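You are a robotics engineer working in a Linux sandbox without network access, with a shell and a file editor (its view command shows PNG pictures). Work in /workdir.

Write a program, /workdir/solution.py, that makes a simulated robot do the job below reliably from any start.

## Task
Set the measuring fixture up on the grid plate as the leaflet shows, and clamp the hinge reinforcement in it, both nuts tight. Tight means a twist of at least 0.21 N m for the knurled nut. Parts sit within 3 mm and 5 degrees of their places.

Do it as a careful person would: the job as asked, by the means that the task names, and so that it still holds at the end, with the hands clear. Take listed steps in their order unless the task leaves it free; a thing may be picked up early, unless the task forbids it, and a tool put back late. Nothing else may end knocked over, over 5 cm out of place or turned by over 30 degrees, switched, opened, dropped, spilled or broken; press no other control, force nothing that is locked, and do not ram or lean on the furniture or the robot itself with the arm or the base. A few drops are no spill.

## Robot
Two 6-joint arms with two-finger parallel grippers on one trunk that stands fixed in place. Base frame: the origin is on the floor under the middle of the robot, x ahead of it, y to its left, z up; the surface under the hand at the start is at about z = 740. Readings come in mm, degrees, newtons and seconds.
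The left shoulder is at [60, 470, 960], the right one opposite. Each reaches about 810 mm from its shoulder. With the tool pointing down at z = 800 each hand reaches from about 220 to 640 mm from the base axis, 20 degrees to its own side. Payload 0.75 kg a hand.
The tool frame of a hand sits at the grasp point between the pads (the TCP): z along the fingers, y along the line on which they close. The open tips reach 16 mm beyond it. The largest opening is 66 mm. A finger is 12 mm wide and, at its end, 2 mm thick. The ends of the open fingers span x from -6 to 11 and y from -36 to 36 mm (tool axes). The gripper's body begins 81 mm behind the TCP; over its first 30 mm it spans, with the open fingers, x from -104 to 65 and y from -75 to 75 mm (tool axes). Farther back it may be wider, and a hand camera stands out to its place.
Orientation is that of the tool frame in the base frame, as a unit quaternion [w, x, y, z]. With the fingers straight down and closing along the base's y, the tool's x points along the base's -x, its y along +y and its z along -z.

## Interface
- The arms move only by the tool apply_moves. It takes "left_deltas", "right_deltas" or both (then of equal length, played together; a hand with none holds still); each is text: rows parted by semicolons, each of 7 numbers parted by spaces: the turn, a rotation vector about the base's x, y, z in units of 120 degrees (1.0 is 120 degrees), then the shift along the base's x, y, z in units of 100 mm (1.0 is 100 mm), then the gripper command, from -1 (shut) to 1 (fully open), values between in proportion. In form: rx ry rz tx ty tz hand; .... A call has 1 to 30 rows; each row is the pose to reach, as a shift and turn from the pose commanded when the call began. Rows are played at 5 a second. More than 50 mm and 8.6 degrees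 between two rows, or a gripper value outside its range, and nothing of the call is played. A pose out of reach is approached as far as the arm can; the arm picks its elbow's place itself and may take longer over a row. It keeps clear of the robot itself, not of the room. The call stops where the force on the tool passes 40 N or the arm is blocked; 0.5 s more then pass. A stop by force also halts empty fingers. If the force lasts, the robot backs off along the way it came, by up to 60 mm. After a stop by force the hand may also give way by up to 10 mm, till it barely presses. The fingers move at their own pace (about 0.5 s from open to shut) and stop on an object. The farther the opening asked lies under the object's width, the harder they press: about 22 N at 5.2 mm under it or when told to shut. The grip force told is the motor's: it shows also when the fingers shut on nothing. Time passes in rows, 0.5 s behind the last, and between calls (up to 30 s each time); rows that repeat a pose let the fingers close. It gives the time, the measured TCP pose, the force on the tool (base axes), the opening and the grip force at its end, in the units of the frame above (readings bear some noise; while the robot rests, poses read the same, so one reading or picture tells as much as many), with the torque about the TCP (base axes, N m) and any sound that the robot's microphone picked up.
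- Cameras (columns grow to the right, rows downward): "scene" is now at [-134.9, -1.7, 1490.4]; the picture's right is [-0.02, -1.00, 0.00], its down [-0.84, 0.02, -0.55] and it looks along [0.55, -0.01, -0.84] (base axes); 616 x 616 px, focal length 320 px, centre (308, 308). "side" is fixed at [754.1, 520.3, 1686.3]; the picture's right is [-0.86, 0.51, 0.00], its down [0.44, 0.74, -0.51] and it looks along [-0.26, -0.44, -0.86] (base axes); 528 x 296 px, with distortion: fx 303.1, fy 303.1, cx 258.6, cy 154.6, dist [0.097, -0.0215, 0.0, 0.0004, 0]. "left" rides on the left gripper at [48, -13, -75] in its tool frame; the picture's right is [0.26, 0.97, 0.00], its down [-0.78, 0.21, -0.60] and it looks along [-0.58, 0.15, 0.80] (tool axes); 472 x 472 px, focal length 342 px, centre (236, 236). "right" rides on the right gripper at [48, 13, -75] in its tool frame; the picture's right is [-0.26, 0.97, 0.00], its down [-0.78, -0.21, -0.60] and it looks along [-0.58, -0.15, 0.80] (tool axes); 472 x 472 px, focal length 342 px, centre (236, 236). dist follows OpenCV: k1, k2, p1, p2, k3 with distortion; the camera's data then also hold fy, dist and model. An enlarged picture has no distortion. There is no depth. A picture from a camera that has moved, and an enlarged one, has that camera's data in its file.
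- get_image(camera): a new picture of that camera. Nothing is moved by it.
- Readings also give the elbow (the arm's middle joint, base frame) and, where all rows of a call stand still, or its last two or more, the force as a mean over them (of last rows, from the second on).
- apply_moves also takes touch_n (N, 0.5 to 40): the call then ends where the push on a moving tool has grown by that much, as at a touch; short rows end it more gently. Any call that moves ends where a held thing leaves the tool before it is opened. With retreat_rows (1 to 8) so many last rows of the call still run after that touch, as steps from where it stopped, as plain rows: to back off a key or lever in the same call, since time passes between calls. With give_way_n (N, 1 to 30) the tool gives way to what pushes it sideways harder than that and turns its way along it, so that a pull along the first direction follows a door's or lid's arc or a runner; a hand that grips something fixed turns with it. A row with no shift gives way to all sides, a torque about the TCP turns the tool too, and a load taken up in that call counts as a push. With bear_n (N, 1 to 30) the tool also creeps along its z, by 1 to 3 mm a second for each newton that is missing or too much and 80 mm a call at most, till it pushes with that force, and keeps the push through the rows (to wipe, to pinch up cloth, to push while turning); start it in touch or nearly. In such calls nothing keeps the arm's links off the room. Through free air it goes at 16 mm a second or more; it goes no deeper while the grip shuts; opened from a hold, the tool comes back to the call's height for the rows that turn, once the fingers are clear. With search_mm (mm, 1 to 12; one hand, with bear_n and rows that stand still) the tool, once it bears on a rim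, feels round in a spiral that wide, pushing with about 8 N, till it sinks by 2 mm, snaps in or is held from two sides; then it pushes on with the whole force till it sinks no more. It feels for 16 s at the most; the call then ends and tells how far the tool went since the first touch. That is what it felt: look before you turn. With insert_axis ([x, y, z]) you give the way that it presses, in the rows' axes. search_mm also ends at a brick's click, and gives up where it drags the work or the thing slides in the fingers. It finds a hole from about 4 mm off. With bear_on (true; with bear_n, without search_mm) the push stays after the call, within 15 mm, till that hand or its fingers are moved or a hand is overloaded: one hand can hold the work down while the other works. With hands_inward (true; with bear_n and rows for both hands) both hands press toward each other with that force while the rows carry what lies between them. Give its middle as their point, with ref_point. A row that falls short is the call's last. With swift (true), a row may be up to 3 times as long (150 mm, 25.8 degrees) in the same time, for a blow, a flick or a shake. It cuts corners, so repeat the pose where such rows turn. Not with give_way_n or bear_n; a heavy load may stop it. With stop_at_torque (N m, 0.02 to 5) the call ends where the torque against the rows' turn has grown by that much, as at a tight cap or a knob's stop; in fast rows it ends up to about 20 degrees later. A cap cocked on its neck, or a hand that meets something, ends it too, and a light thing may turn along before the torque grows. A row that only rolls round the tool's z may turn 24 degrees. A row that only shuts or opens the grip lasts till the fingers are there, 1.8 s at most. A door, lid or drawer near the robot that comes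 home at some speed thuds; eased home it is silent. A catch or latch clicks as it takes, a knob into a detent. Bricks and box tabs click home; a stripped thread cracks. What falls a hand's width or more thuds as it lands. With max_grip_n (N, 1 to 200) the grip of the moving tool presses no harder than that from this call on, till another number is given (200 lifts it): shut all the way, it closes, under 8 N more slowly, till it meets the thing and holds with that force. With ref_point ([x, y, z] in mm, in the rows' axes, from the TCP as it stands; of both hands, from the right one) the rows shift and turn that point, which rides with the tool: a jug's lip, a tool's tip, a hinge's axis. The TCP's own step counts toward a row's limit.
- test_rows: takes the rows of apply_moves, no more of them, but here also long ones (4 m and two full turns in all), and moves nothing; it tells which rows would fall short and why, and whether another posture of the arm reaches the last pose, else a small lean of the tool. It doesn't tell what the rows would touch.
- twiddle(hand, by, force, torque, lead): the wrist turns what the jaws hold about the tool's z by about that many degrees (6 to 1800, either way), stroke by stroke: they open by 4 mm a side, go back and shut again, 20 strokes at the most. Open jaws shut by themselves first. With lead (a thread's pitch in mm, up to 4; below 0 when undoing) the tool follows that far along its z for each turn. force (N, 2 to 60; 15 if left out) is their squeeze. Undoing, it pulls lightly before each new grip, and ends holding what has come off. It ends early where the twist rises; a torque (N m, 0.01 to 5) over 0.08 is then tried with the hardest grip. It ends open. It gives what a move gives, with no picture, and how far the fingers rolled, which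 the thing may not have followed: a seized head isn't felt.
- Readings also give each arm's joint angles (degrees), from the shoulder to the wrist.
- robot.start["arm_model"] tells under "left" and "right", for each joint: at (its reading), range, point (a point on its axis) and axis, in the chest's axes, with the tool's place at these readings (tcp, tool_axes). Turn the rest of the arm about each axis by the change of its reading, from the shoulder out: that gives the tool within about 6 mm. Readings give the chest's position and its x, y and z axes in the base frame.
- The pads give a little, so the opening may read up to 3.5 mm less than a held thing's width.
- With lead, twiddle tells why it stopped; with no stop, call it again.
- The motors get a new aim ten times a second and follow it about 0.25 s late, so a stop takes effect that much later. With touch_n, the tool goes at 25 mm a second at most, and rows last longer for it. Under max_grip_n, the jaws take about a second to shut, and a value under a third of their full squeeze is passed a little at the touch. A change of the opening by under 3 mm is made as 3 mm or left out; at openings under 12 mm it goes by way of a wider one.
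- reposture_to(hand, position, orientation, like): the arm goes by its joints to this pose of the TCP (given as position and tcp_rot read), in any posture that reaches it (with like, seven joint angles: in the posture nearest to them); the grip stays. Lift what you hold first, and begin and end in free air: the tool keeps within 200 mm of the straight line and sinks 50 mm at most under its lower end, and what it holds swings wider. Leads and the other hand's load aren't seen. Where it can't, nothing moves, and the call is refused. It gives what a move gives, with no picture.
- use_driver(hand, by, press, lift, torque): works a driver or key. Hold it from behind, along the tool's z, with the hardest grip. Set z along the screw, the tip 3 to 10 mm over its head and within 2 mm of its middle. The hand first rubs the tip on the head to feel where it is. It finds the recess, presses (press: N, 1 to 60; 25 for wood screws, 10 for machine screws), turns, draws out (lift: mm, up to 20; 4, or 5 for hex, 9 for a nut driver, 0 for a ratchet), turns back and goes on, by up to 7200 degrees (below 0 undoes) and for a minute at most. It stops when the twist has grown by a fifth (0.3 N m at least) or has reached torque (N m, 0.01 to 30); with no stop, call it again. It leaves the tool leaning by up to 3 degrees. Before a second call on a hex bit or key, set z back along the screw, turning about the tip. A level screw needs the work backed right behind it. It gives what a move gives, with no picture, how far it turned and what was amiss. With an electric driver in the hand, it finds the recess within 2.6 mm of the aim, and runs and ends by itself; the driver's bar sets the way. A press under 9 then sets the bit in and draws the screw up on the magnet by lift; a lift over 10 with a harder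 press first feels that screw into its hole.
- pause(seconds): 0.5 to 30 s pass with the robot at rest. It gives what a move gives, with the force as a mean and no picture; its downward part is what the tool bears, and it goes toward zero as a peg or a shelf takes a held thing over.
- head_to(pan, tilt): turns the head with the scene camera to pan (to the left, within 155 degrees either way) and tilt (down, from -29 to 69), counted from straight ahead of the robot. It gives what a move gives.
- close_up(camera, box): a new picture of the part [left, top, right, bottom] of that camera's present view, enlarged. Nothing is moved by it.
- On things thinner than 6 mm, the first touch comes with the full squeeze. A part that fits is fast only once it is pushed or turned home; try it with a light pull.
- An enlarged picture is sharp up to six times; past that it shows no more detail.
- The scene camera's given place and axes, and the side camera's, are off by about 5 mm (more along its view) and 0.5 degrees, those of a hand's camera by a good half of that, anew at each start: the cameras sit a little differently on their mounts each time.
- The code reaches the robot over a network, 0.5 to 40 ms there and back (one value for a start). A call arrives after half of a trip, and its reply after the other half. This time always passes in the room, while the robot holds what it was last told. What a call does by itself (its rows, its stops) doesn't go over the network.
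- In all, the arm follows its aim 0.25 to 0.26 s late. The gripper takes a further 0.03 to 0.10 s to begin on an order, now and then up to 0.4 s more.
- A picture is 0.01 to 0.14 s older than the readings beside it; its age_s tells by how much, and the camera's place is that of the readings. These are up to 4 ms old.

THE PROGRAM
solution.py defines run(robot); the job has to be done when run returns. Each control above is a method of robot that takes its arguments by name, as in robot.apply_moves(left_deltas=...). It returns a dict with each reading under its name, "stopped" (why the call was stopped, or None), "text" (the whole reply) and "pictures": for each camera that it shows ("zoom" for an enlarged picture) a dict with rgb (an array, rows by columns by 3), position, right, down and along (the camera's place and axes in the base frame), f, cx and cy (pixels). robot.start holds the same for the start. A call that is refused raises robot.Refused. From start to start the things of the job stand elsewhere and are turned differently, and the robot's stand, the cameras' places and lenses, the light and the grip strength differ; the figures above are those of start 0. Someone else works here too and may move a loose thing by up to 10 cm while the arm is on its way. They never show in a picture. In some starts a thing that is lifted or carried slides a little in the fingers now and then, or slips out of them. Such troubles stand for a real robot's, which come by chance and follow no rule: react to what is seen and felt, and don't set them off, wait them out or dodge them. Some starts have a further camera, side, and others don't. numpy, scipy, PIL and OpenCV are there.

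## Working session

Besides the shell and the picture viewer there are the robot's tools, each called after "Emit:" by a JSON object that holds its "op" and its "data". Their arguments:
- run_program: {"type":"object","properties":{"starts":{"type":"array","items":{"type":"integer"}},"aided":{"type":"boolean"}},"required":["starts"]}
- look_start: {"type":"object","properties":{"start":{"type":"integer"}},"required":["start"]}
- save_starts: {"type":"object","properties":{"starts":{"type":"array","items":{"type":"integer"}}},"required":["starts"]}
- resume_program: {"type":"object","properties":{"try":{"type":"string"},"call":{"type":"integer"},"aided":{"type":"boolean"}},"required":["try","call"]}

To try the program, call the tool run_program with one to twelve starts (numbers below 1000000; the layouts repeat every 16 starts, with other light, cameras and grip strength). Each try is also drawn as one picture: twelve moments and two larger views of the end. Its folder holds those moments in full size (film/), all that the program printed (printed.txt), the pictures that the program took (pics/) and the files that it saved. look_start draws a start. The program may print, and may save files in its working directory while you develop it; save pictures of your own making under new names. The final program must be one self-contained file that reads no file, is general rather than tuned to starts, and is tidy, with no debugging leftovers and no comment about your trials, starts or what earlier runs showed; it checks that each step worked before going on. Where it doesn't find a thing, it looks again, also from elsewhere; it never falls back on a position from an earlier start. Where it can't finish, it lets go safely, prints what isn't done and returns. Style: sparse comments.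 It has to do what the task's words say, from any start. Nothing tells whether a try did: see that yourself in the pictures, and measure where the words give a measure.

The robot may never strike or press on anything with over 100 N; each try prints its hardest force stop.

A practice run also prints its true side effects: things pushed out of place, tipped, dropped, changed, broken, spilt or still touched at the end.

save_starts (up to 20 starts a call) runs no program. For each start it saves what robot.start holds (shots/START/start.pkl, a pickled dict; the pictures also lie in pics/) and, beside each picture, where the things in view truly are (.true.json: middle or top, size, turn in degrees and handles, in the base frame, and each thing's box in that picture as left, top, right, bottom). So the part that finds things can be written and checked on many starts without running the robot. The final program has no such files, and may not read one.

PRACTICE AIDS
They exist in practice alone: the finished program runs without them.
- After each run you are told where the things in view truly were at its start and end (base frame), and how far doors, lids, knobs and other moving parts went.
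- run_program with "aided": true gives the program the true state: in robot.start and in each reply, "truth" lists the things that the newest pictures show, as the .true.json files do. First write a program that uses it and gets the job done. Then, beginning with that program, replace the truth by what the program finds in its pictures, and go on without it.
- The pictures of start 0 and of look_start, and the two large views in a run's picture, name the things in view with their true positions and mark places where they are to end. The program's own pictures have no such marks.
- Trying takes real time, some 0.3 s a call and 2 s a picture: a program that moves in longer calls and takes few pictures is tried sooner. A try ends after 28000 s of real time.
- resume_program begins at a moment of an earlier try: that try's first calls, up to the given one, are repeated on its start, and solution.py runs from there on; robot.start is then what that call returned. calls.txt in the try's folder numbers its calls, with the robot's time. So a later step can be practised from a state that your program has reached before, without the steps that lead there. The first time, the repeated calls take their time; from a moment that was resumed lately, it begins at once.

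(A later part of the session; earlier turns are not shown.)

```bash
cd /workdir; wc -l src/*.py dev/*.py; cat src/g_plan.py
```

```text
   237 src/a_core.py
   207 src/b_plate.py
   206 src/c_arm.py
   218 src/d_shapes.py
   110 src/e_fit.py
   218 src/f_find.py
   442 src/g_plan.py
   153 src/h_cell.py
   282 src/i_work.py
   137 src/j_job.py
     6 dev/a10.py
    12 dev/a11.py
    33 dev/a12.py
    10 dev/a9.py
    89 dev/an1.py
    26 dev/an2.py
    26 dev/an3.py
    26 dev/an4.py
    10 dev/an5.py
    48 dev/base0.py
     5 dev/build.py
    22 dev/cal5.py
    20 dev/cal7.py
    42 dev/cal8.py
    18 dev/cal9.py
    22 dev/col.py
    39 dev/dims.py
     4 dev/ed.py
    19 dev/f1.py
    23 dev/f2.py
    12 dev/g1.py
    17 dev/k1.py
    15 dev/k2.py
    59 dev/kin0.py
    12 dev/leaf.py
    75 dev/lib.py
     7 dev/m4.py
     7 dev/m5.py
    12 dev/maps.py
    20 dev/meas1.py
     8 dev/meas2.py
     6 dev/meas3.py
    12 dev/n1.py
     9 dev/n2.py
     9 dev/n3.py
    11 dev/nutlog.py
    27 dev/p1.py
    23 dev/p2.py
    54 dev/rec.py
    21 dev/s1.py
    16 dev/s2.py
    14 dev/s3.py
     9 dev/sheet.py
    14 dev/stats.py
     7 dev/steps.py
     8 dev/t1.py
     6 dev/v1.py
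     9 dev/v2.py
     7 dev/v3.py
    11 dev/v4.py
     6 dev/v5.py
     8 dev/v6.py
    14 dev/v7.py
    11 dev/v8.py
    10 dev/v9.py
    11 dev/views.py
    10 dev/why.py
    13 dev/x10.py
    13 dev/x11.py
     7 dev/x12.py
    48 dev/x6.py
    54 dev/x7.py
     6 dev/x8.py
     9 dev/x9.py
  3447 total


# ---------------------------------------------------------------- keeping clear

HOVER = 60.0
JAW_PLAY = 12.0
SWEEP = {hand: Shape("sweep", [Solid(np.vstack([solid.corners, solid.corners - UP * HOVER])) for solid in palm.solids[:4]],
                     step=4.0) for hand, palm in PALM.items()}


def hand_bodies(hand, tool, gap, palms=PALM):
    return jaws(tool, gap) + [Thing(palms[hand], tool)]


class Obstacles:
    def __init__(self, things):
        self.bulky = [thing for thing in things if thing.shape.step >= 3] + [Thing(BODY, Pose())]
        self.points = np.vstack([thing.pose(thing.shape.skin) for thing in things if thing.shape.step < 3] + [UP])

    def clearance(self, bodies, least=25.0, table=True):
        """The least gap between the bodies and these things, if it is under least."""
        for body in bodies:
            skin = body.pose(body.shape.skin)
            low, high = skin.min(0) - least, skin.max(0) + least
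            near = self.points[((self.points > low) & (self.points < high)).all(1)]
            gaps = [body.distance(near).min()] if len(near) else []
            gaps += [thing.distance(skin).min() for thing in self.bulky
                     if thing.distance(body.middle) < body.shape.size + least]
            least = min([least] + gaps + [skin[:, 2].min() - TABLE] * table)
            if least < 0:
                break
        return least


def route(arm, goal, things, load=None):
    """Joint angles that take the hand, and what it holds, clear of the things to the goal."""
    hand, calibration, obstacles = arm.hand, arm.rig.calibration, Obstacles(things)
    if goal is None:
        raise Trouble("the %s hand cannot reach" % hand)

    def room(q):
        tool = calibration.tool(hand, q)
        bodies = hand_bodies(hand, tool, arm.gap) + ([Thing(load.shape, tool * load.pose)] if load else [])
        return tool.p, obstacles.clearance(bodies)

    ends, checked = [room(arm.q), room(goal)], {}

    def clear(a, b):
        key = (a.tobytes(), b.tobytes())
        if key not in checked:
            checked[key] = all(gap >= min(20, *(own - 1.5 + 0.15 * norm(at - end) for end, own in ends))
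                               for at, gap in map(room, joint_line(hand, a, b, 14)))
        return checked[key]

    def detours(q):
        tool = calibration.tool(hand, q)
        back = unit((SHOULDER[hand] - tool.p) * [1, 1, 0])
        vias = [(rise + pull, arm.joints(tool.shifted(UP * rise + back * pull)))
                for rise, pull in ((30, 4), (60, 10), (100, 20), (60, 60), (150, 40), (110, 130), (220, 100), (170, 220))]
        return [(0, q)] + [via for via in vias if via[1] is not None]

    for (_, first), (_, second) in sorted(itertools.product(detours(arm.q), detours(goal)), key=lambda p: p[0][0] + p[1][0]):
        legs = [(a, b) for a, b in ((arm.q, first), (second, goal), (first, second)) if a is not b]
        if all(clear(*leg) for leg in legs):
            stops = [arm.q, first, second, goal]
            return [q for a, b in zip(stops, stops[1:]) if a is not b for q in joint_line(hand, a, b) + [b]]
    raise Trouble("no clear way for the %s hand" % hand)


# ---------------------------------------------------------------- ways to hold a part

PAD_FACE = Solid(np.vstack([box((-2, 7), (-1, 1), (15,)), box((-9, 13), (-1, 1), (-12,))]))
EXTREMES = np.vstack([box((-2, 7), (-13, 13), (16,)), box((-112,), (-24, 24), (-92,)), box((-23, 23), (-75, 75), (-72,)),
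                      box((56,), (-12, 12), (-69,)), box((65,), (-12, 12), (-82,))])


@dataclass(eq=False)
class Hold:
    tool: Pose
    width: float
    cost: float


def handles(shape):
    """Where the jaws can close: their turn about z, the width, the middle plane's touching points, anchors, cost."""
    def barrel(width, low, high, cost=0.0):
        anchors = [high - 2, high - 5, low + 2] if high - low < 12 else [high - 5, high - 13, (low + high) / 2 - 3, low + 6]
        return 0, width, box((0,), (0,), np.arange(low + 0.5, high)), box((0,), (0,), anchors), cost

    if shape is FINGER:
        return [(0, 22, box(np.arange(-45.5, 0), (0,), np.arange(0.5, 10)), box((-38, -24, -10), (0,), (6.5, 9)), 0)]
    if shape is HINGE:
        return [(90, 24, box((0,), np.arange(-12.5, 25), np.arange(2.5, 17)), box((0,), (-5, 4, 15), (10, 14)), 0),
                (0, 44, box(np.arange(-8.5, 9), (6,), np.arange(2.5, 17)), box((-4, 0, 4), (6,), (10, 14)), 0.3)]
    if shape is SPHERE:
        return [barrel(18, 14, 31), (0, 25, box((-3, 3), (0,), (56, 62)), box((0,), (0,), (59,)), 0.3)]
    return [barrel(*{GOLD: (22, 14, 43), BLUE: (22, 14, 63), PAD: (18, 10, 19.5), PIN: (18, 10, 20), NUT: (28, 4, 15.5),
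                     BLACK_SPACER: (20, 1, 41), WHITE_SPACER: (20, 1, 61)}[shape])]


def neck_holds():
    """A pin can also be pinched just above its head, with the corners of the fingertips."""
    for tilt in (*range(-60, -19, 5), *range(20, 61, 5)):
        R = tool_axes(0, tilt)
        corner = R @ [7 if tilt < 0 else -2, 0, 16]
        yield Hold(Pose([1.2, 0, 20.7] - corner, R), 10, 5.0)


@functools.cache
def holds_of(shape):
    """Holds in the part's frame; those of a turned part are tried at all spins about its axis."""
    turned, holds = isinstance(shape, Turned), list(neck_holds()) if shape is PIN else []
    tilts, flips = (range(-180, 180, 5), (0,)) if turned else (range(-60, 61, 5), (0, 180))
    for yaw, width, face, anchors, cost in handles(shape):
        depths = (3, 8, 11, 13.5) if shape in (PAD, PIN, NUT) else (3, 9, 13)
        for flip, tilt, anchor, depth in itertools.product(flips, tilts, anchors, depths):
            R = tool_axes(yaw + flip, tilt)
            tool = Pose(anchor - R @ [2.5, 0, depth], R)
            if abs(tilt) <= 60 and anchor[2] == anchors[:, 2].max() and np.ptp(face[:, 2]) > 7:
                tool = tool.raised(max(0, face[:, 2].min() + 2 - tool(EXTREMES[:4])[:, 2].min()))
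            touching = face[PAD_FACE.distance(tool.local(face)) < 0]
            span = 3.5 * norm(touching.std(0)) if len(touching) > 2 else 0
            skin = shape.skin[abs(tool.local(shape.skin)[:, 1]) > width / 2 + 0.3]
            bodies = [(jaw, skin) for jaw in jaws(tool, width) + jaws(tool, width + JAW_PLAY) if len(skin)]
            bodies += [(Thing(palm, tool), shape.skin) for palm in PALM.values()]
            if span >= 4.5 and all(body.distance(points).min() > 1.5 for body, points in bodies):
                lever = norm(np.cross(anchor - shape.middle, UP)) / 30
                holds.append(Hold(tool, width, cost + (6 / span) ** 2 + (depth / 25) ** 2 + lever ** 2))
    return holds


def spins_of(shape):
    return np.array([rz(spin) for spin in (range(0, 360, 10) if isinstance(shape, Turned) else (0,))])


# ---------------------------------------------------------------- planning a part's way

BLOCKED = 9.0


@dataclass(eq=False)
class Stop:
    """Where a part is taken, or let go to sink by drop; it comes free of it when raised by depth.

    A part that lies askew by some degrees is turned into this pose by the closing jaws."""
    pose: Pose
    depth: float = 0.0
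    toll: float = 0.0
    drop: float = 0.0
    seats: tuple = ()
    skew: float = 0.0

    @property
    def seat(self):
        return self.pose.raised(-self.drop)

    def opening(self, width):
        return min(OPEN, width + JAW_PLAY + 0.5 * abs(self.skew))


@dataclass(eq=False)
class Leg:
    hand: str
    hold: Hold
    pick: Pose
    place: Pose
    start: Stop
    stop: Stop


@dataclass(eq=False)
class Way:
    """The legs of a part, the room that they need, and the loose parts that stand in it."""
    cost: float
    part: Thing
    legs: list = ()
    room: list = ()
    blockers: list = ()


def split_loose(things):
    return [thing for thing in things if not thing.loose], [thing for thing in things if thing.loose]


class Planner:
    """Finds the cheapest chain of picks and placings, checking clearances only where they matter."""

    def __init__(self, rig, part, things, holds=None):
        self.rig, self.part, self.shape = rig, part, part.shape
        self.things = [thing for thing in things if thing is not part]
        self.holds, self.spins = holds or holds_of(part.shape), spins_of(part.shape)
        self.R = self.spins @ np.array([hold.tool.R for hold in self.holds])[:, None]
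        self.p = np.einsum("sij,hj->hsi", self.spins, [hold.tool.p for hold in self.holds])
        self.hold_costs = np.array([hold.cost for hold in self.holds])
        self.costs, self.least, self.confirmed, self.surroundings = {}, {}, set(), {}

    def rate(self, stop):
        """Lower bounds on the cost of each hand, hold and spin at a stop."""
        if stop not in self.costs:
            down = -self.R[..., 2] @ stop.pose.R[2]
            sideways = abs(self.R[..., 1] @ stop.pose.R[2])
            able = (down > 0.45) & (sideways < 0.45)
            R, p = stop.pose.R @ self.R[able], stop.pose(self.p[able])
            floor = stop.pose(self.shape.corners)[:, 2].min() + (stop.depth if self.shape in PEGS else 0)
            heights = R[:, 2] @ EXTREMES.T + p[:, 2:]
            height = heights[:, :4].min(1) - floor
            fixed = 2.2 * (1 - down[able]) + 8 * sideways[able] ** 2 + (np.maximum(3.5 - height, 0) / 2.5) ** 2
            fixed[(height < 1.3) | (heights[:, 4:].min(1) < TABLE + 2)] = np.inf
            self.costs[stop] = np.full((2, *able.shape), np.inf, np.float32)
            for k, hand in enumerate(SIDE):
                self.costs[stop][k][able] = fixed + strain(ik(hand, p, R)) + self.rig.arms[hand].misgivings(p, R)
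            self.least[stop] = self.costs[stop].min(2)
        return self.least[stop]

    def approach(self, stop, hand, tool, width):
        """The cost of the tight spots at this pose, the pose from which the open hand best comes in, and its bodies."""
        arm, best = self.rig.arms[hand], (np.inf, None, [])
        if arm.joints(tool) is None or arm.joints(tool.raised(stop.depth + 10)) is None:
            return best
        if stop not in self.surroundings:
            near = [thing for thing in self.things if thing.distance(stop.pose.p) < 330]
            seats = [thing for thing in near if thing in stop.seats or thing.shape is PLATE]
            fixed, loose = split_loose([thing for thing in near if thing not in seats])
            self.surroundings[stop] = Obstacles(seats + [self.part] * bool(stop.skew)), Obstacles(fixed), Obstacles(loose)
        seats, fixed, loose = self.surroundings[stop]
        for cost, palms, hover in ((0.7, PALM, tool.raised(0.8 * HOVER)), (0, SWEEP, tool * Pose(-UP * HOVER))):
            bodies = hand_bodies(hand, tool, stop.opening(width), palms)
            gap = fixed.clearance(bodies, 8, table=False)
            if gap < 2 or seats.clearance(bodies[:2], 2) < 1 or seats.clearance(bodies[2:], 4) < 3:
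                break
            spare = loose.clearance(bodies, 9, table=False)
            cost += (8 - gap) ** 2 / 12 + (BLOCKED if spare < 3 else (9 - spare) ** 2 / 10)
            if cost < best[0] and arm.joints(hover) is not None:
                best = cost, hover, bodies
        return best

    def tool(self, stop, k, h):
        spin = self.costs[stop][k, h].argmin()
        return stop.pose * Pose(self.p[h, spin], self.R[h, spin]), spin

    def confirm(self, stop, k, h):
        """Checks the best spin of a hold; True if that was done before."""
        tool, spin = self.tool(stop, k, h)
        if (stop, k, h, spin) in self.confirmed:
            return True
        self.confirmed.add((stop, k, h, spin))
        self.costs[stop][k, h, spin] += self.approach(stop, list(SIDE)[k], tool, self.holds[h].width)[0]
        self.least[stop][k, h] = self.costs[stop][k, h].min()
        return False

    def best_at(self, stops, limit=np.inf, hand=None):
        """The cheapest way to hold the part at one of the stops: its cost, and a leg that ends there."""
        barred = np.array([[0 if hand in (None, own) else np.inf] for own in SIDE])
        costs = np.array([self.rate(stop) + stop.toll + self.hold_costs + barred for stop in stops])
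        while costs.size and costs.min() < limit:
            s, k, h = np.unravel_index(costs.argmin(), costs.shape)
            if self.confirm(stops[s], k, h):
                return costs[s, k, h], Leg(list(SIDE)[k], self.holds[h], None, self.tool(stops[s], k, h)[0], None, stops[s])
            costs[s, k, h] = self.least[stops[s]][k, h] + stops[s].toll + self.hold_costs[h]
        return np.inf, None

    def cheapest(self, stops, table, first, last):
        """The best chain by the bounds as they stand: its cost and its (from, hand and hold, to).

        The stops before first are starts, those from last on are goals."""
        tolls, own = np.array([stop.toll for stop in stops]), np.tile(self.hold_costs, 2)
        sources, arrive, best, steps = np.arange(first), tolls, (np.inf, 0, 0), []
        while len(sources) and len(steps) < 4:
            leaving = table[sources] + arrive[sources, None]
            totals = table + (leaving.min(0) + own)
            steps.append((totals.argmin(1), sources[leaving.argmin(0)]))
            arrive = totals.min(1) + tolls
            best = min(best, (arrive[last:].min(), len(steps), last + arrive[last:].argmin()))
            sources = first + np.flatnonzero(arrive[first:last] < best[0])
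        chain, at = [], best[2]
        for chosen, sources in steps[:best[1]][::-1]:
            chain.insert(0, (sources[chosen[at]], chosen[at], at))
            at = chain[0][0]
        return best[0], chain

    def search(self, starts, stations, goals, limit=np.inf):
        """The best way that costs less than the limit."""
        stops = starts + stations + goals
        table = np.array([self.rate(stop).ravel() for stop in stops])
        for _ in range(900 if goals else 0):
            cost, chain = self.cheapest(stops, table, len(starts), len(starts + stations))
            if not cost < limit:
                break
            ends = [(s, *divmod(column, len(self.holds))) for a, column, b in chain for s in (a, b)]
            if all([self.confirm(stops[s], k, h) for s, k, h in ends]):
                tools = [self.tool(stops[s], k, h)[0] for s, k, h in ends]
                return self.way(cost, [Leg(list(SIDE)[k], self.holds[h], *tools[2 * n:2 * n + 2], stops[a], stops[b])
                                       for n, ((a, k, h), (b, _, _)) in enumerate(zip(ends[::2], ends[1::2]))])
            for s, k, h in ends:
                for near in np.argsort(self.least[stops[s]][k] + self.hold_costs)[:5].tolist() + [h] * 8:
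                    if np.isfinite(self.least[stops[s]][k, near]):
                        self.confirm(stops[s], k, near)
                table[s] = self.least[stops[s]].ravel()
        return Way(np.inf, self.part)

    def way(self, cost, legs):
        room = [body for leg in legs for stop, tool in ((leg.start, leg.pick), (leg.stop, leg.place))
                for body in self.approach(stop, leg.hand, tool, leg.hold.width)[2]]
        room += [Thing(self.shape, stop.pose.raised(rise)) for leg in legs for rise in (0, 20)
                 for stop in [leg.stop] + [leg.start] * bool(leg.start.skew)]
        room = [Thing(body.shape, body.pose, placed=True) for body in room]
        blockers = [thing for thing in self.things if thing.loose and Obstacles([thing]).clearance(room, 4, table=False) < 3]
        return Way(cost, self.part, legs, room, blockers)


def with_room(shape, stops, things, least):
    """The stops at which the part keeps clear of what is fixed; a loose part in its way costs a toll."""
    fixed, loose = map(Obstacles, split_loose(things))
    kept = []
    for stop in stops:
        bodies = [Thing(shape, stop.pose.raised(rise)) for rise in (stop.depth + 10 * bool(stop.depth), 30)]
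        if fixed.clearance(bodies, least + 1, table=False) > least:
            spare = loose.clearance(bodies + [Thing(shape, stop.pose)], 12, table=False)
            stop.toll += BLOCKED if spare < 3 else (12 - spare) ** 2 / 20
            kept.append(stop)
    return kept


def starts_of(part, things):
    """The part as it lies, end for end if that looks the same, and as the jaws could turn it."""
    shape, poses = part.shape, [part.pose]
    if shape in REVERSIBLE and isinstance(shape, Turned):
        poses.append(part.pose * Pose(UP * shape.height, rx(180)))
    stops = [Stop(pose, part.depth, seats=tuple(thing for thing in things if part.depth and thing.placed
                                                and thing.distance(part.pose.p) < 12)) for pose in poses]
    if part.depth or (isinstance(shape, Turned) and not 45 < part.pose.lean < 135):
        return stops
    pivot = part.pose(handles(shape)[0][2].mean(0))
    skewed = [Stop(pose.turned(rz(skew), pivot), toll=1.5 + (skew / 16) ** 2, skew=skew)
              for pose in poses for skew in (-30, -22, -12, 12, 22, 30)]
    return stops + with_room(shape, skewed, [thing for thing in things if thing is not part], 3)


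def free_spots(shape, things, count):
    """Well spread places on the table with room for a part and a hand around it, and how good each is."""
    spots = box(np.arange(280, 650, 25), np.arange(-550, 551, 25), (TABLE,))
    room = np.min([thing.distance(spots + UP * z) for thing in things for z in (10, 35)], axis=0) - shape.size
    room = np.minimum(room, spots[:, 0] - 235 - shape.size)
    reach = np.array([norm(spots[:, :2] - shoulder[:2]) for shoulder in SHOULDER.values()])
    merit = np.minimum(room, 55) - 0.3 * np.maximum(reach.max(0) - 560, 0).clip(0, 100) - 0.3 * abs(reach.min(0) - 480)
    chosen = []
    for k in np.argsort(-merit):
        if room[k] > 12 and all(norm(spots[k] - spots[other]) > 70 for other in chosen):
            chosen.append(k)
    return [(spots[k], ((55 - min(room[k], 55)) / 30) ** 2) for k in chosen[:count]]


def table_stops(shape, things, count=4):
    """Places on the table where a part may be put down."""
    if shape is HINGE:
        spots = [(spot, 0) for spot in box(np.arange(290, 600, 40), np.arange(-480, 481, 40), (TABLE,))
                 if min(thing.distance(spot + 10 * UP) for thing in things if not thing.loose) > 45]
        ways = [(rz(yaw), 4.0) for yaw in range(0, 360, 20)]
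    elif shape is FINGER:
        spots, ways = free_spots(shape, things, count), [(rz(yaw), 4.0) for yaw in range(0, 360, 15)]
    else:
        spots = free_spots(shape, things, count)
        ways = [(np.eye(3), 6.0 if shape in PEGS else 4.0)] + [(rz(yaw) @ lying(shape), 8.0) for yaw in range(0, 360, 30)]
    return with_room(shape, [Stop(resting(shape, R, spot, TABLE), toll=toll + cramped)
                             for spot, cramped in spots for R, toll in ways], things, 8)


def hole_stops(shape, things, plate):
    """The plate's holes that the fixture does not need."""
    needed = np.vstack([*RINGS.values(), GRID[3, [1, 4]]])
    return with_room(shape, [Stop(plate * Pose(hole - UP * PEGS[shape]), PEGS[shape], 4.0)
                             for hole in HOLES if shape in PEGS and norm(needed - hole).min() > 1], things, 8)


def plan(rig, part, things, goals):
    """The best way for a part to one of the goals, if need be by way of places where it is taken anew."""
    planner, others = Planner(rig, part, things), [thing for thing in things if thing is not part]
    starts = starts_of(part, things)
    if planner.best_at(starts)[1] is None:
        return Way(np.inf, part)
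    direct = planner.search(starts, [], goals)
    if direct.cost < 7.5:
        return direct
    stations = table_stops(part.shape, others) + hole_stops(part.shape, others, rig.calibration.plate)
    return min(direct, planner.search(starts, stations, goals, direct.cost), key=lambda way: way.cost)


# ---------------------------------------------------------------- pushing a part to where it can be taken

TIP = np.array([2.5, 0, 16])


@dataclass(eq=False)
class Push:
    hand: str
    tool: Pose
    by: np.ndarray
    cost: float


def fingertip_at(rig, part, obstacles, by):
    """The best pose from which the shut fingertips push a part along the table."""
    way, points, options = unit(by), part.pose(part.shape.skin), []
    centre = part.pose(key_point(part.shape))
    behind = points[abs((points - centre) @ np.cross(UP, way)) < 8]
    for hand, arm in rig.arms.items():
        turns = itertools.product(azimuth_from(hand, centre) + np.arange(-48, 49, 8), range(10, 66, 5), range(0, 360, 15))
        R = np.array([tool_axes(azimuth, tilt) @ rz(roll) for azimuth, tilt, roll in turns])
        p = centre + way * (((behind - centre) @ way).min() - 10) - R @ TIP
        p[:, 2] = TABLE + 4 - (R[:, 2] @ box((-2, 7), (-2.5, 2.5), (16,)).T).min(1)
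        costs = np.maximum(strain(ik(hand, p, R)), strain(ik(hand, p + by, R))) + arm.misgivings(p, R)
        costs += 1.5 * (1 - abs(R[..., 1] @ way)) + 2 * np.maximum(-R[..., 2] @ way - 0.3, 0)
        costs[(R[:, 2] @ EXTREMES[4:].T).min(1) + p[:, 2] < TABLE + 4] = np.inf
        options += [Push(hand, Pose(p[k], R[k]), by + 8 * way, costs[k]) for k in np.flatnonzero(costs < 9)]
    for push in sorted(options, key=lambda option: option.cost):
        poses = [push.tool.shifted(push.by * t) for t in np.linspace(0, 1, 6)] + [push.tool.raised(40)]
        if (all(obstacles.clearance(hand_bodies(push.hand, pose, 0), 5, table=False) > 4 for pose in poses)
                and Obstacles([part]).clearance(hand_bodies(push.hand, push.tool, 0), 3, table=False) > 2
                and all(rig.arms[push.hand].joints(pose) is not None for pose in poses + [poses[-2].raised(40)])):
            return push
    return None


def plan_push(rig, part, things):
    """The push that best takes a part toward a place where a hand can take it."""
    others, shape, targets = [thing for thing in things if thing is not part], part.shape, []
    obstacles, planner = Obstacles(others), Planner(rig, part, things, holds_of(part.shape)[::2])
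    least = min(6, obstacles.clearance([part], table=False) - 1)
    for way in circle(1, count=18)[1:]:
        for distance in range(20, 170, 20):
            moved = part.pose.shifted(way * distance)
            if obstacles.clearance([Thing(shape, moved)], 7, table=False) < least or moved.p[0] > 850:
                break
            cost = planner.best_at([Stop(moved)], 6)[0]
            if np.isfinite(cost):
                targets.append((cost + distance / 40, way, distance))
    for _, way, distance in sorted(targets, key=lambda target: target[0])[:25]:
        push = fingertip_at(rig, part, obstacles, way * min(distance, 40))
        if push:
            trace("push", part.shape.name, way, distance, push.cost, push.tool.lean)  # dev
            return push
    return None
```

```bash
cd /workdir; cat src/i_work.py; cat src/j_job.py
```

```text
# ---------------------------------------------------------------- taking and placing

PINCH = np.array([2.5, 0, 8])
PROBES = np.vstack([np.zeros((2, 3)), circle(1.2, count=6)[[0, 3, 1, 4, 2, 5]], circle(2.3, count=8)[1:]])


def upright_like(pose, shape, like):
    """The same pose of a turned part, spun about its own axis to be nearest to another."""
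    if not isinstance(shape, Turned):
        return pose
    return Pose(pose.p, between(like.R[:, 2], pose.R[:, 2]) @ like.R)


class Worker:
    """One hand's work with one part."""

    def __init__(self, cell, hand, part):
        self.cell, self.rig, self.arm, self.hand = cell, cell.rig, cell.arms[hand], hand
        self.part, self.shape, self.load = part, part.shape, None

    def surroundings(self):
        near = [thing for thing in self.cell.others(self.part) if thing.distance(self.arm.tool.p) < 210]
        return near + jaws(self.arm.tool, self.arm.gap)

    def look_at_part(self, reach, anew=False):
        """Finds the part within reach of where it was; anew, in whatever way it may rest."""
        part, shape, known = self.part, self.shape, self.surroundings()
        view = self.cell.close_up(self.hand, part.pose(shape.corners), reach + 2)
        pose = slide(shape, part.pose, chip(view, part.middle, shape.size + reach, 1.6), reach, known)[1]
        seen = judge(shape, judge(shape, pose, view, known).pose, view, known, (5, 5, 1, 0.5, 0.5, 5))
        if anew and not part.placed and (seen.score < 0.6 or part.pose.lean > 45):
            other = explain(shape, view.project(part.pose(key_point(shape))), view, known + [Thing(PLATE, self.cell.plate)])
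            other = judge(shape, other.pose, view, known, (5, 5, 1, 0.5, 0.5, 5))
            seen = other if other.score > seen.score + 0.04 else seen
        trace("look", seen.middle - part.middle, wrap(seen.pose.yaw - part.pose.yaw), seen.score, view=view, things=[seen])  # dev
        if seen.score < 0.35:
            raise Trouble("the %s is not where it was" % shape.name)
        part.pose, part.depth = upright_like(seen.pose, shape, part.pose), part.depth if part.placed else seen.depth

    def way_in(self, stop, tool, width):
        """The shift from the tool's place at a stop to where the open hand comes from."""
        hover = Planner(self.rig, self.part, self.cell.things).approach(stop, self.hand, tool, width)[1]
        return (hover or tool.raised(0.8 * HOVER)).p - tool.p

    def pick(self, leg):
        arm, part, planned = self.arm, self.part, self.part.pose
        relative, back = planned.inv() * leg.pick, self.way_in(leg.start, leg.pick, leg.hold.width)
        self.cell.go(arm, arm.joints(leg.pick.shifted(back)))
        self.look_at_part(20, anew=True)
        change = planned.inv() * part.pose
        if norm(change(self.shape.middle) - self.shape.middle) > 8 or norm(turn_of(change.R)) > 10:
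            raise Surprise("the %s lies otherwise than thought" % self.shape.name)
        arm.opening, way = min(OPEN, leg.hold.width + JAW_PLAY), -unit(back)
        arm.glide((part.pose * relative).shifted(0.75 * back))
        arm.glide((part.pose * relative).shifted(-24 * way), 8)
        self.look_at_part(5)
        grasp = part.pose * relative
        arm.settle(grasp.shifted(-3 * way), PINCH, way, 1.0)
        if arm.advance(PINCH, grasp(PINCH), way)[0] > 2.5:
            raise Trouble("the hand does not get down to the %s" % self.shape.name)
        self.close(leg.hold.width)
        self.lift(part.depth)

    def close(self, width):
        arm, before = self.arm, self.arm.tool
        arm.grip(width + 6, width + 2, 0)
        trace("grasp", before.local(self.part.middle), arm.gap, arm.squeeze)  # dev
        if abs(arm.gap + 1.2 - width) > 3.5:
            raise Trouble("the %s was missed" % self.shape.name)
        held = before.inv() * self.part.pose
        centre = self.shape.middle * [0, 0, 1] if self.shape is not HINGE else [0, 6, 10]
        self.load, self.part.placed = Thing(self.shape, held.shifted([0, -held(centre)[1], 0])), False

    def lift(self, depth):
        self.arm.glide(self.arm.tool.raised(depth + 8), 4)
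        self.arm.glide(self.arm.tool.raised(22))
        self.look_in_hand()

    def look_in_hand(self):
        tool, shape, hiding = self.arm.tool, self.shape, self.surroundings()
        pose = tool * self.load.pose
        view = self.cell.close_up(self.hand, pose(shape.corners), 8)
        pivot = pose.local(tool(PINCH))
        pose = slide(shape, pose, chip(view, pose(shape.middle), shape.size + 8, 3), 4, hiding, level=False)[1]
        pose, score, _ = refine(shape, pose, [chip(view, pose(shape.middle), shape.size + 4, 9)], (1.5, 1, 1.5, 1, 5, 1),
                                hiding, tool * self.load.pose, tool.R, pivot)
        held = upright_like(tool.inv() * pose, shape, self.load.pose)
        trace("in hand", score, held(pivot) - self.load.pose(pivot), turn_of(held.R @ self.load.pose.R.T),  # dev
              view=view, things=[Thing(shape, pose)])  # dev
        if score < 0.3 or self.arm.gap < 8:
            raise Trouble("the %s is not in the hand" % shape.name)
        self.load.pose = held

    def holding_at(self, pose):
        """The tool's pose that brings the load to a pose."""
        return pose * self.load.pose.inv()

    def offset(self, goal):
        return goal.inv() * self.arm.tool * self.load.pose

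    def carry(self, goal, depth):
        self.cell.go(self.arm, self.arm.joints(self.holding_at(goal.raised(depth + 16))), self.load, [self.part])
        self.look_in_hand()

    def enter(self, goal, depth):
        """Feels the load into its hole, or over its stud or pins."""
        arm = self.arm
        for probe in PROBES:
            arm.settle(self.holding_at(goal.shifted(probe).raised(depth + 3)), self.load.pose.p, -UP)
            left, lead = arm.advance(self.load.pose.p, goal.p + UP * (depth - 4.5), -UP, 3.5)
            trace("enter", probe, self.offset(goal).p - UP * depth, self.offset(goal).lean, lead)  # dev
            if left < 1.3:
                return
            arm.glide(self.holding_at(goal.raised(depth + 14)), 6)
            self.look_in_hand()
        raise Trouble("the %s does not go in" % self.shape.name)

    def sink(self, goal):
        """Takes the entered load down to the goal."""
        arm = self.arm
        arm.shift(-UP * max(self.offset(goal).p[2] - 4, 0))
        left, lead = arm.advance(self.load.pose.p, goal.p, -UP, 5)
        trace("home", self.offset(goal).p, self.offset(goal).lean, lead, arm.force)  # dev
        if left > 3:
            raise Trouble("the %s sticks" % self.shape.name)

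    def set_down(self, goal):
        """Takes the load straight down until it bears."""
        self.arm.glide(self.holding_at(goal.raised(4)), 6)
        _, lead = self.arm.advance(self.load.pose.p, goal.p - 2.5 * UP, -UP, 1.5)
        trace("down", self.offset(goal).p, self.offset(goal).lean, lead)  # dev
        self.arm.shift(UP * lead)

    def release(self, stop, width):
        self.part.pose = upright_like(stop.seat, self.shape, self.arm.tool * self.load.pose)
        self.part.depth, self.load = stop.depth + stop.drop, None
        self.arm.grip(width - 3.5, width - 3.5, width, width, width + 4, width + JAW_PLAY)
        self.withdraw(stop, width)

    def withdraw(self, stop, width):
        self.arm.glide(self.arm.tool.shifted(self.way_in(stop, self.arm.tool, width)), 10)

    def place(self, leg):
        stop = leg.stop
        goal = upright_like(stop.pose, self.shape, leg.place * self.load.pose)
        self.carry(goal, stop.depth)
        if stop.depth:
            self.enter(goal, stop.depth)
            self.sink(goal)
        else:
            self.set_down(goal)
        self.release(stop, leg.hold.width)
        self.look_at_part(5, anew=True)


# ---------------------------------------------------------------- running a nut down its stud

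PITCH, KNURL, STRIDE = 1.25, 28.0, 4.0


def wrench_hold(tilt):
    """The tool's pose in the nut's frame for turning it, the fingertips clear of what it clamps."""
    R = tool_axes(0, tilt)
    tool = Pose(UP * 11 - R @ PINCH, R)
    return tool.raised(max(0, 4 - tool(EXTREMES[:4])[:, 2].min()))


class NutRunner(Worker):
    """Turns a nut by strokes of the leaning hand about the stud."""

    def swing(self, seat, hand, hold, heights):
        """The longest run of the nut's turns, falling, through which a hand can follow it in this hold."""
        arm = self.cell.arms[hand]
        obstacles = Obstacles([thing for thing in self.cell.others(self.part) if thing.distance(seat.p) < 330])
        centre = azimuth_from(hand, seat.p) - heading(hold.R[:, 2] if abs(hold.R[2, 2]) < 0.99 else -hold.R[:, 0])

        def free(angle):
            tools = [Pose(seat.p + UP * height, rz(angle)) * hold for height in heights]
            q = arm.joints(tools[0])
            if q is None or q[2] < 49 or q[4] < 14 or abs(q[[3, 5]]).max() > 150:
                return False
            bodies = [hand_bodies(hand, tool, KNURL + JAW_PLAY) for tool in tools]
            return all(obstacles.clearance(body[2:], 6) > 5 and obstacles.clearance(body[:2], 4) > 3 for body in bodies)

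        angles = centre + np.arange(60, -61, -STRIDE)
        return max((list(run) for ok, run in itertools.groupby(angles, free) if ok), key=len, default=[])

    def arc(self, seat, hold, angles, height):
        poses = [Pose(seat.p + UP * (height + PITCH * (angle - angles[0]) / 360), rz(angle)) * hold for angle in angles]
        return [self.arm.joints(pose) for pose in poses]

    def twist(self, seat):
        return self.arm.moment[2] + np.cross(self.arm.tool.p - seat.p, self.arm.force)[2] / 1000

    def place(self, leg):
        """Starts the nut on its thread."""
        arm, seat, height = self.arm, leg.stop.pose, leg.stop.depth
        now = (leg.place * self.load.pose).yaw
        angles = self.swing(seat, self.hand, self.load.pose.inv(), [height - 2])
        angles = angles if len(angles) > 3 else now + np.arange(10, -11, -STRIDE)
        trace("swing", np.array(angles))  # dev
        self.carry(Pose(seat.p, rz(angles[0])), height)
        self.start(leg.stop, angles)

    def start(self, stop, angles):
        arm, goal, height = self.arm, Pose(stop.pose.p, rz(angles[0])), stop.depth
        for probe in PROBES:
            arm.settle(self.holding_at(goal.shifted(probe).raised(height + 3)), self.load.pose.p, -UP)
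            arm.advance(self.load.pose.p, goal.p + UP * (height - 4), -UP)
            arm.follow(self.arc(goal.shifted(probe), self.load.pose.inv(), angles, height - 3))
            before = arm.tool.p[2]
            arm.glide(arm.tool.raised(4), 2)
            self.look_in_hand()
            trace("pulled", self.offset(goal).p - UP * height, arm.tool.p[2] - before, arm.force)  # dev
            if self.offset(goal).p[2] < height - 0.5:
                arm.glide(arm.tool.raised(-1), 2)
                return self.release(Stop(goal.raised(self.offset(goal).p[2])), KNURL)
            arm.glide(arm.tool.raised(12), 4)
        raise Trouble("the nut does not take its thread")

    def best_swing(self, seat):
        """The hand, hold and turns for the longest strokes."""
        ways = [(hand, hold, self.swing(seat, hand, hold, [0, 8]))
                for hand in SIDE for hold in map(wrench_hold, (25, 30, 35, *range(38, 60, 2)))]
        return max(ways, key=lambda way: min(len(way[2]), 22) + way[1].lean / 30)

    def height(self, seat):
        """How high the nut stands over its seat, by a look."""
        view = self.cell.close_up(self.hand, self.part.pose(NUT.corners), 8)
        hiding = self.surroundings()
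        seen = max((judge(NUT, self.part.pose.raised(rise), view, hiding, (0.4, 0.4, 3, 0.1, 0.1, 0.1))
                    for rise in (-2.5, 0, 2.5)), key=lambda thing: thing.score)
        trace("nut", seen.pose.p - seat.p, seen.score, view=view, things=[seen])  # dev
        if seen.score < 0.3:
            raise Trouble("the nut is not on its stud")
        self.part.pose = seat.raised(seen.pose.p[2] - seat.p[2])
        return seen.pose.p[2] - seat.p[2]

    def stroke(self, seat, hold, angles, height, **options):
        """Grips, turns, lets go and swings back; returns how far the hand turned and why it stopped."""
        arm, path = self.arm, self.arc(seat, hold, angles, height)
        arm.grip(0)
        if abs(arm.gap + 1.2 - KNURL) > 3.5:
            raise Trouble("the nut was missed")
        before = arm.tool
        stopped = arm.follow(path[1:], **options)
        turned = -turn_of(arm.tool.R @ before.R.T)[2]
        trace("stroke", (arm.tool * hold.inv()).p - seat.p - UP * height, turned, arm.moment[2], arm.force, arm.gap, arm.squeeze)  # dev
        arm.grip(KNURL + JAW_PLAY)
        if arm.follow([q for q, angle in zip(path, angles) if angles[0] - angle < max(turned - 2, 1)][::-1]):
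            raise Trouble("the %s hand was stopped" % self.hand)
        return turned, stopped

    def run_down(self, seat):
        """Turns the nut down until it is tight."""
        self.hand, hold, angles = self.best_swing(seat)
        trace("strokes", self.hand, 180 - hold.lean, len(angles))  # dev
        if len(angles) < 4:
            raise Trouble("no hand has room to turn the nut")
        self.cell.park()
        arm = self.arm = self.cell.arms[self.hand]
        angles = np.linspace(angles[0], angles[-1], len(angles) // 2 + 1)
        height = self.part.pose.p[2] - seat.p[2]
        first = Pose(seat.p + UP * height, rz(angles[0])) * hold
        self.cell.go(arm, arm.joints(first.raised(30)))
        arm.opening = KNURL + JAW_PLAY
        arm.glide(first.raised(20), 8)
        arm.glide(first, 4)
        for _ in range(12):
            height = self.height(seat)
            if height < 1.2:
                break
            until = max(height - 2.5, 0.6)
            while height > until:
                height -= PITCH * max(self.stroke(seat, hold, angles, height, stop_at_torque=0.3)[0], 10) / 360
        for tau in [.2] * 8 + [.25, .25, .3, .3, .35, .35, .4, .4, .5, .5, .6]:
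            trace("tau", tau)
            self.stroke(seat, hold, angles[:7], 0, stop_at_torque=tau)
        self.height(seat)
        arm.glide(arm.tool.raised(30))


# ---------------------------------------------------------------- the job

@dataclass(eq=False)
class Step:
    """A part's place in the plate's frame, how deep it is set in, and from how high it is let go."""
    shape: Shape
    place: tuple
    depth: float
    drop: float


STEPS = [Step(GOLD, (25, 75, -14), 14, 3), Step(GOLD, (-25, 75, -14), 14, 3),
         Step(BLUE, (25, -75, -14), 14, 3), Step(BLUE, (-25, -75, -14), 14, 3),
         Step(PAD, (25, 75, 20), 10, 3), Step(PAD, (25, -75, 40), 10, 3),
         Step(PIN, (-25, 75, 20), 10, 3), Step(PIN, (-25, -75, 40), 10, 3),
         Step(BLACK_SPACER, (75, 75, 0), 62, 2.5), Step(WHITE_SPACER, (75, -75, 0), 82, 2.5),
         Step(HINGE, (0, 0, 40), 13, 1.5),
         Step(FINGER, (75, 75, 42), 20, 1.5), Step(FINGER, (75, -75, 62), 20, 1.5),
         Step(NUT, (75, 75, 52), 10, 0), Step(NUT, (75, -75, 72), 10, 0),
         Step(SPHERE, (-75, 125, -14), 14, 3), Step(SPHERE, (-75, -125, -14), 14, 3)]


class Job:
    def __init__(self, robot):
        self.cell = Cell(robot)
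        self.rig, self.worker = self.cell.rig, None
        self.reachable, self.strandings = set(), dict.fromkeys(PARTS, 0)

    def seat(self, step):
        return self.cell.plate * Pose(step.place)

    def open_steps(self):
        return [step for step in STEPS if not any(
            thing.placed and thing.shape is step.shape and norm(thing.pose.p - self.seat(step).p) < 5
            for thing in self.cell.things)]

    def goal(self, step):
        seat = self.seat(step)
        bearing = (HINGE, FINGER) if step.shape in (FINGER, NUT) else ()
        seats = tuple(thing for thing in self.cell.things
                      if thing.placed and (thing.distance(seat.p) < 3 or thing.shape in bearing))
        return Stop(seat.raised(step.drop), step.depth - step.drop, 0, step.drop, seats)

    def to_come(self, before=None):
        """The parts of the fixture that are yet to be set, up to a step."""
        return [Thing(step.shape, self.seat(step), placed=True)
                for step in itertools.takewhile(lambda step: step is not before, self.open_steps())]

    def stranded(self):
        """A loose part that would be hard to take once the fixture has grown."""
        fixed, loose = split_loose(self.cell.things)
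        for part in (part for part in loose if part not in self.reachable):
            self.reachable.add(part)
            last = [step for step in STEPS if step.shape is part.shape][-1]
            now, later = (Planner(self.rig, part, things).best_at(starts_of(part, things), 14)[0]
                          for things in (fixed, fixed + self.to_come(last)))
            if later > min(now + 3, 14) and last is not self.open_steps()[0]:
                self.reachable.remove(part)
                return part
        return None

    def aside(self, part, room=()):
        """The way to a free place on the table, out of the room that another part needs."""
        others = self.cell.others(part) + self.to_come() + list(room)
        return plan(self.rig, part, self.cell.things, table_stops(part.shape, others, 8))

    def first_move(self, ways):
        """What to do first on the best of these ways: a part with its leg or push."""
        way, room = min(ways, key=lambda way: way.cost), []
        for _ in range(3):
            if not way.legs:
                break
            if not way.blockers:
                trace("=====", way.part.shape.name, way.cost, [(leg.hand, round(180 - leg.place.lean)) for leg in way.legs], way.legs[0].start.skew)  # dev
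                return way.part, way.legs[0]
            room += way.room
            ways = [self.aside(blocker, room) for blocker in way.blockers]
            way = min(ways, key=lambda way: way.cost)
        for way in ways:
            push = plan_push(self.rig, way.part, self.cell.things)
            if push:
                return way.part, push
        raise Trouble("no way was found to take the %s" % way.part.shape.name)

    def choose(self, step, goal):
        part = self.stranded()
        if part:
            self.strandings[part.shape] += 1
            try:
                if self.strandings[part.shape] < 10:
                    return self.first_move([self.aside(part)])
            except Trouble:
                self.reachable.add(part)
        ways, loose = [], [thing for thing in self.cell.things if thing.shape is step.shape and thing.loose]
        for part in sorted(loose, key=lambda thing: -thing.pose.p[1] * np.sign(step.place[1])):
            ways.append(plan(self.rig, part, self.cell.things, [goal]))
            if ways[-1].cost < 7.5:
                break
        if not ways:
            raise Trouble("no %s was found" % step.shape.name)
        return self.first_move(ways)

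    def advance(self, step):
        part, leg, final = self.choose(step)
        self.worker = (NutRunner if final and step.shape is NUT else Worker)(self.cell, leg.hand, part)
        self.worker.pick(leg)
        self.worker.place(leg)
        if final:
            miss = self.seat(step).inv() * part.pose
            if norm(miss.p) > 2.5 or norm(turn_of(upright_like(miss, part.shape, Pose()).R)) > 3.5:
                raise Trouble("the %s does not sit in its place" % part.shape.name)
            part.pose, part.placed, part.depth = self.seat(step), True, step.depth

    def recover(self):
        worker, self.worker = self.worker, None
        if worker:
            if worker.load and worker.arm.gap > 8:
                raise RuntimeError("holding")
            worker.arm.grip(max(worker.arm.opening, worker.arm.gap + JAW_PLAY, 30))
            worker.arm.glide(worker.arm.tool.raised(25))

    def work(self):
        failures = {step: 0 for step in STEPS}
        while steps := self.open_steps():
            failures[steps[0]] += 1
            if failures[steps[0]] > 7:
                raise Trouble("gave up")
            try:
                self.worker = None
                checkpoint(self)  # dev
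                self.cell.refresh()
                self.advance(steps[0])
            except Trouble as trouble:
                trace("TROUBLE", str(trouble))  # dev
                self.recover()
```

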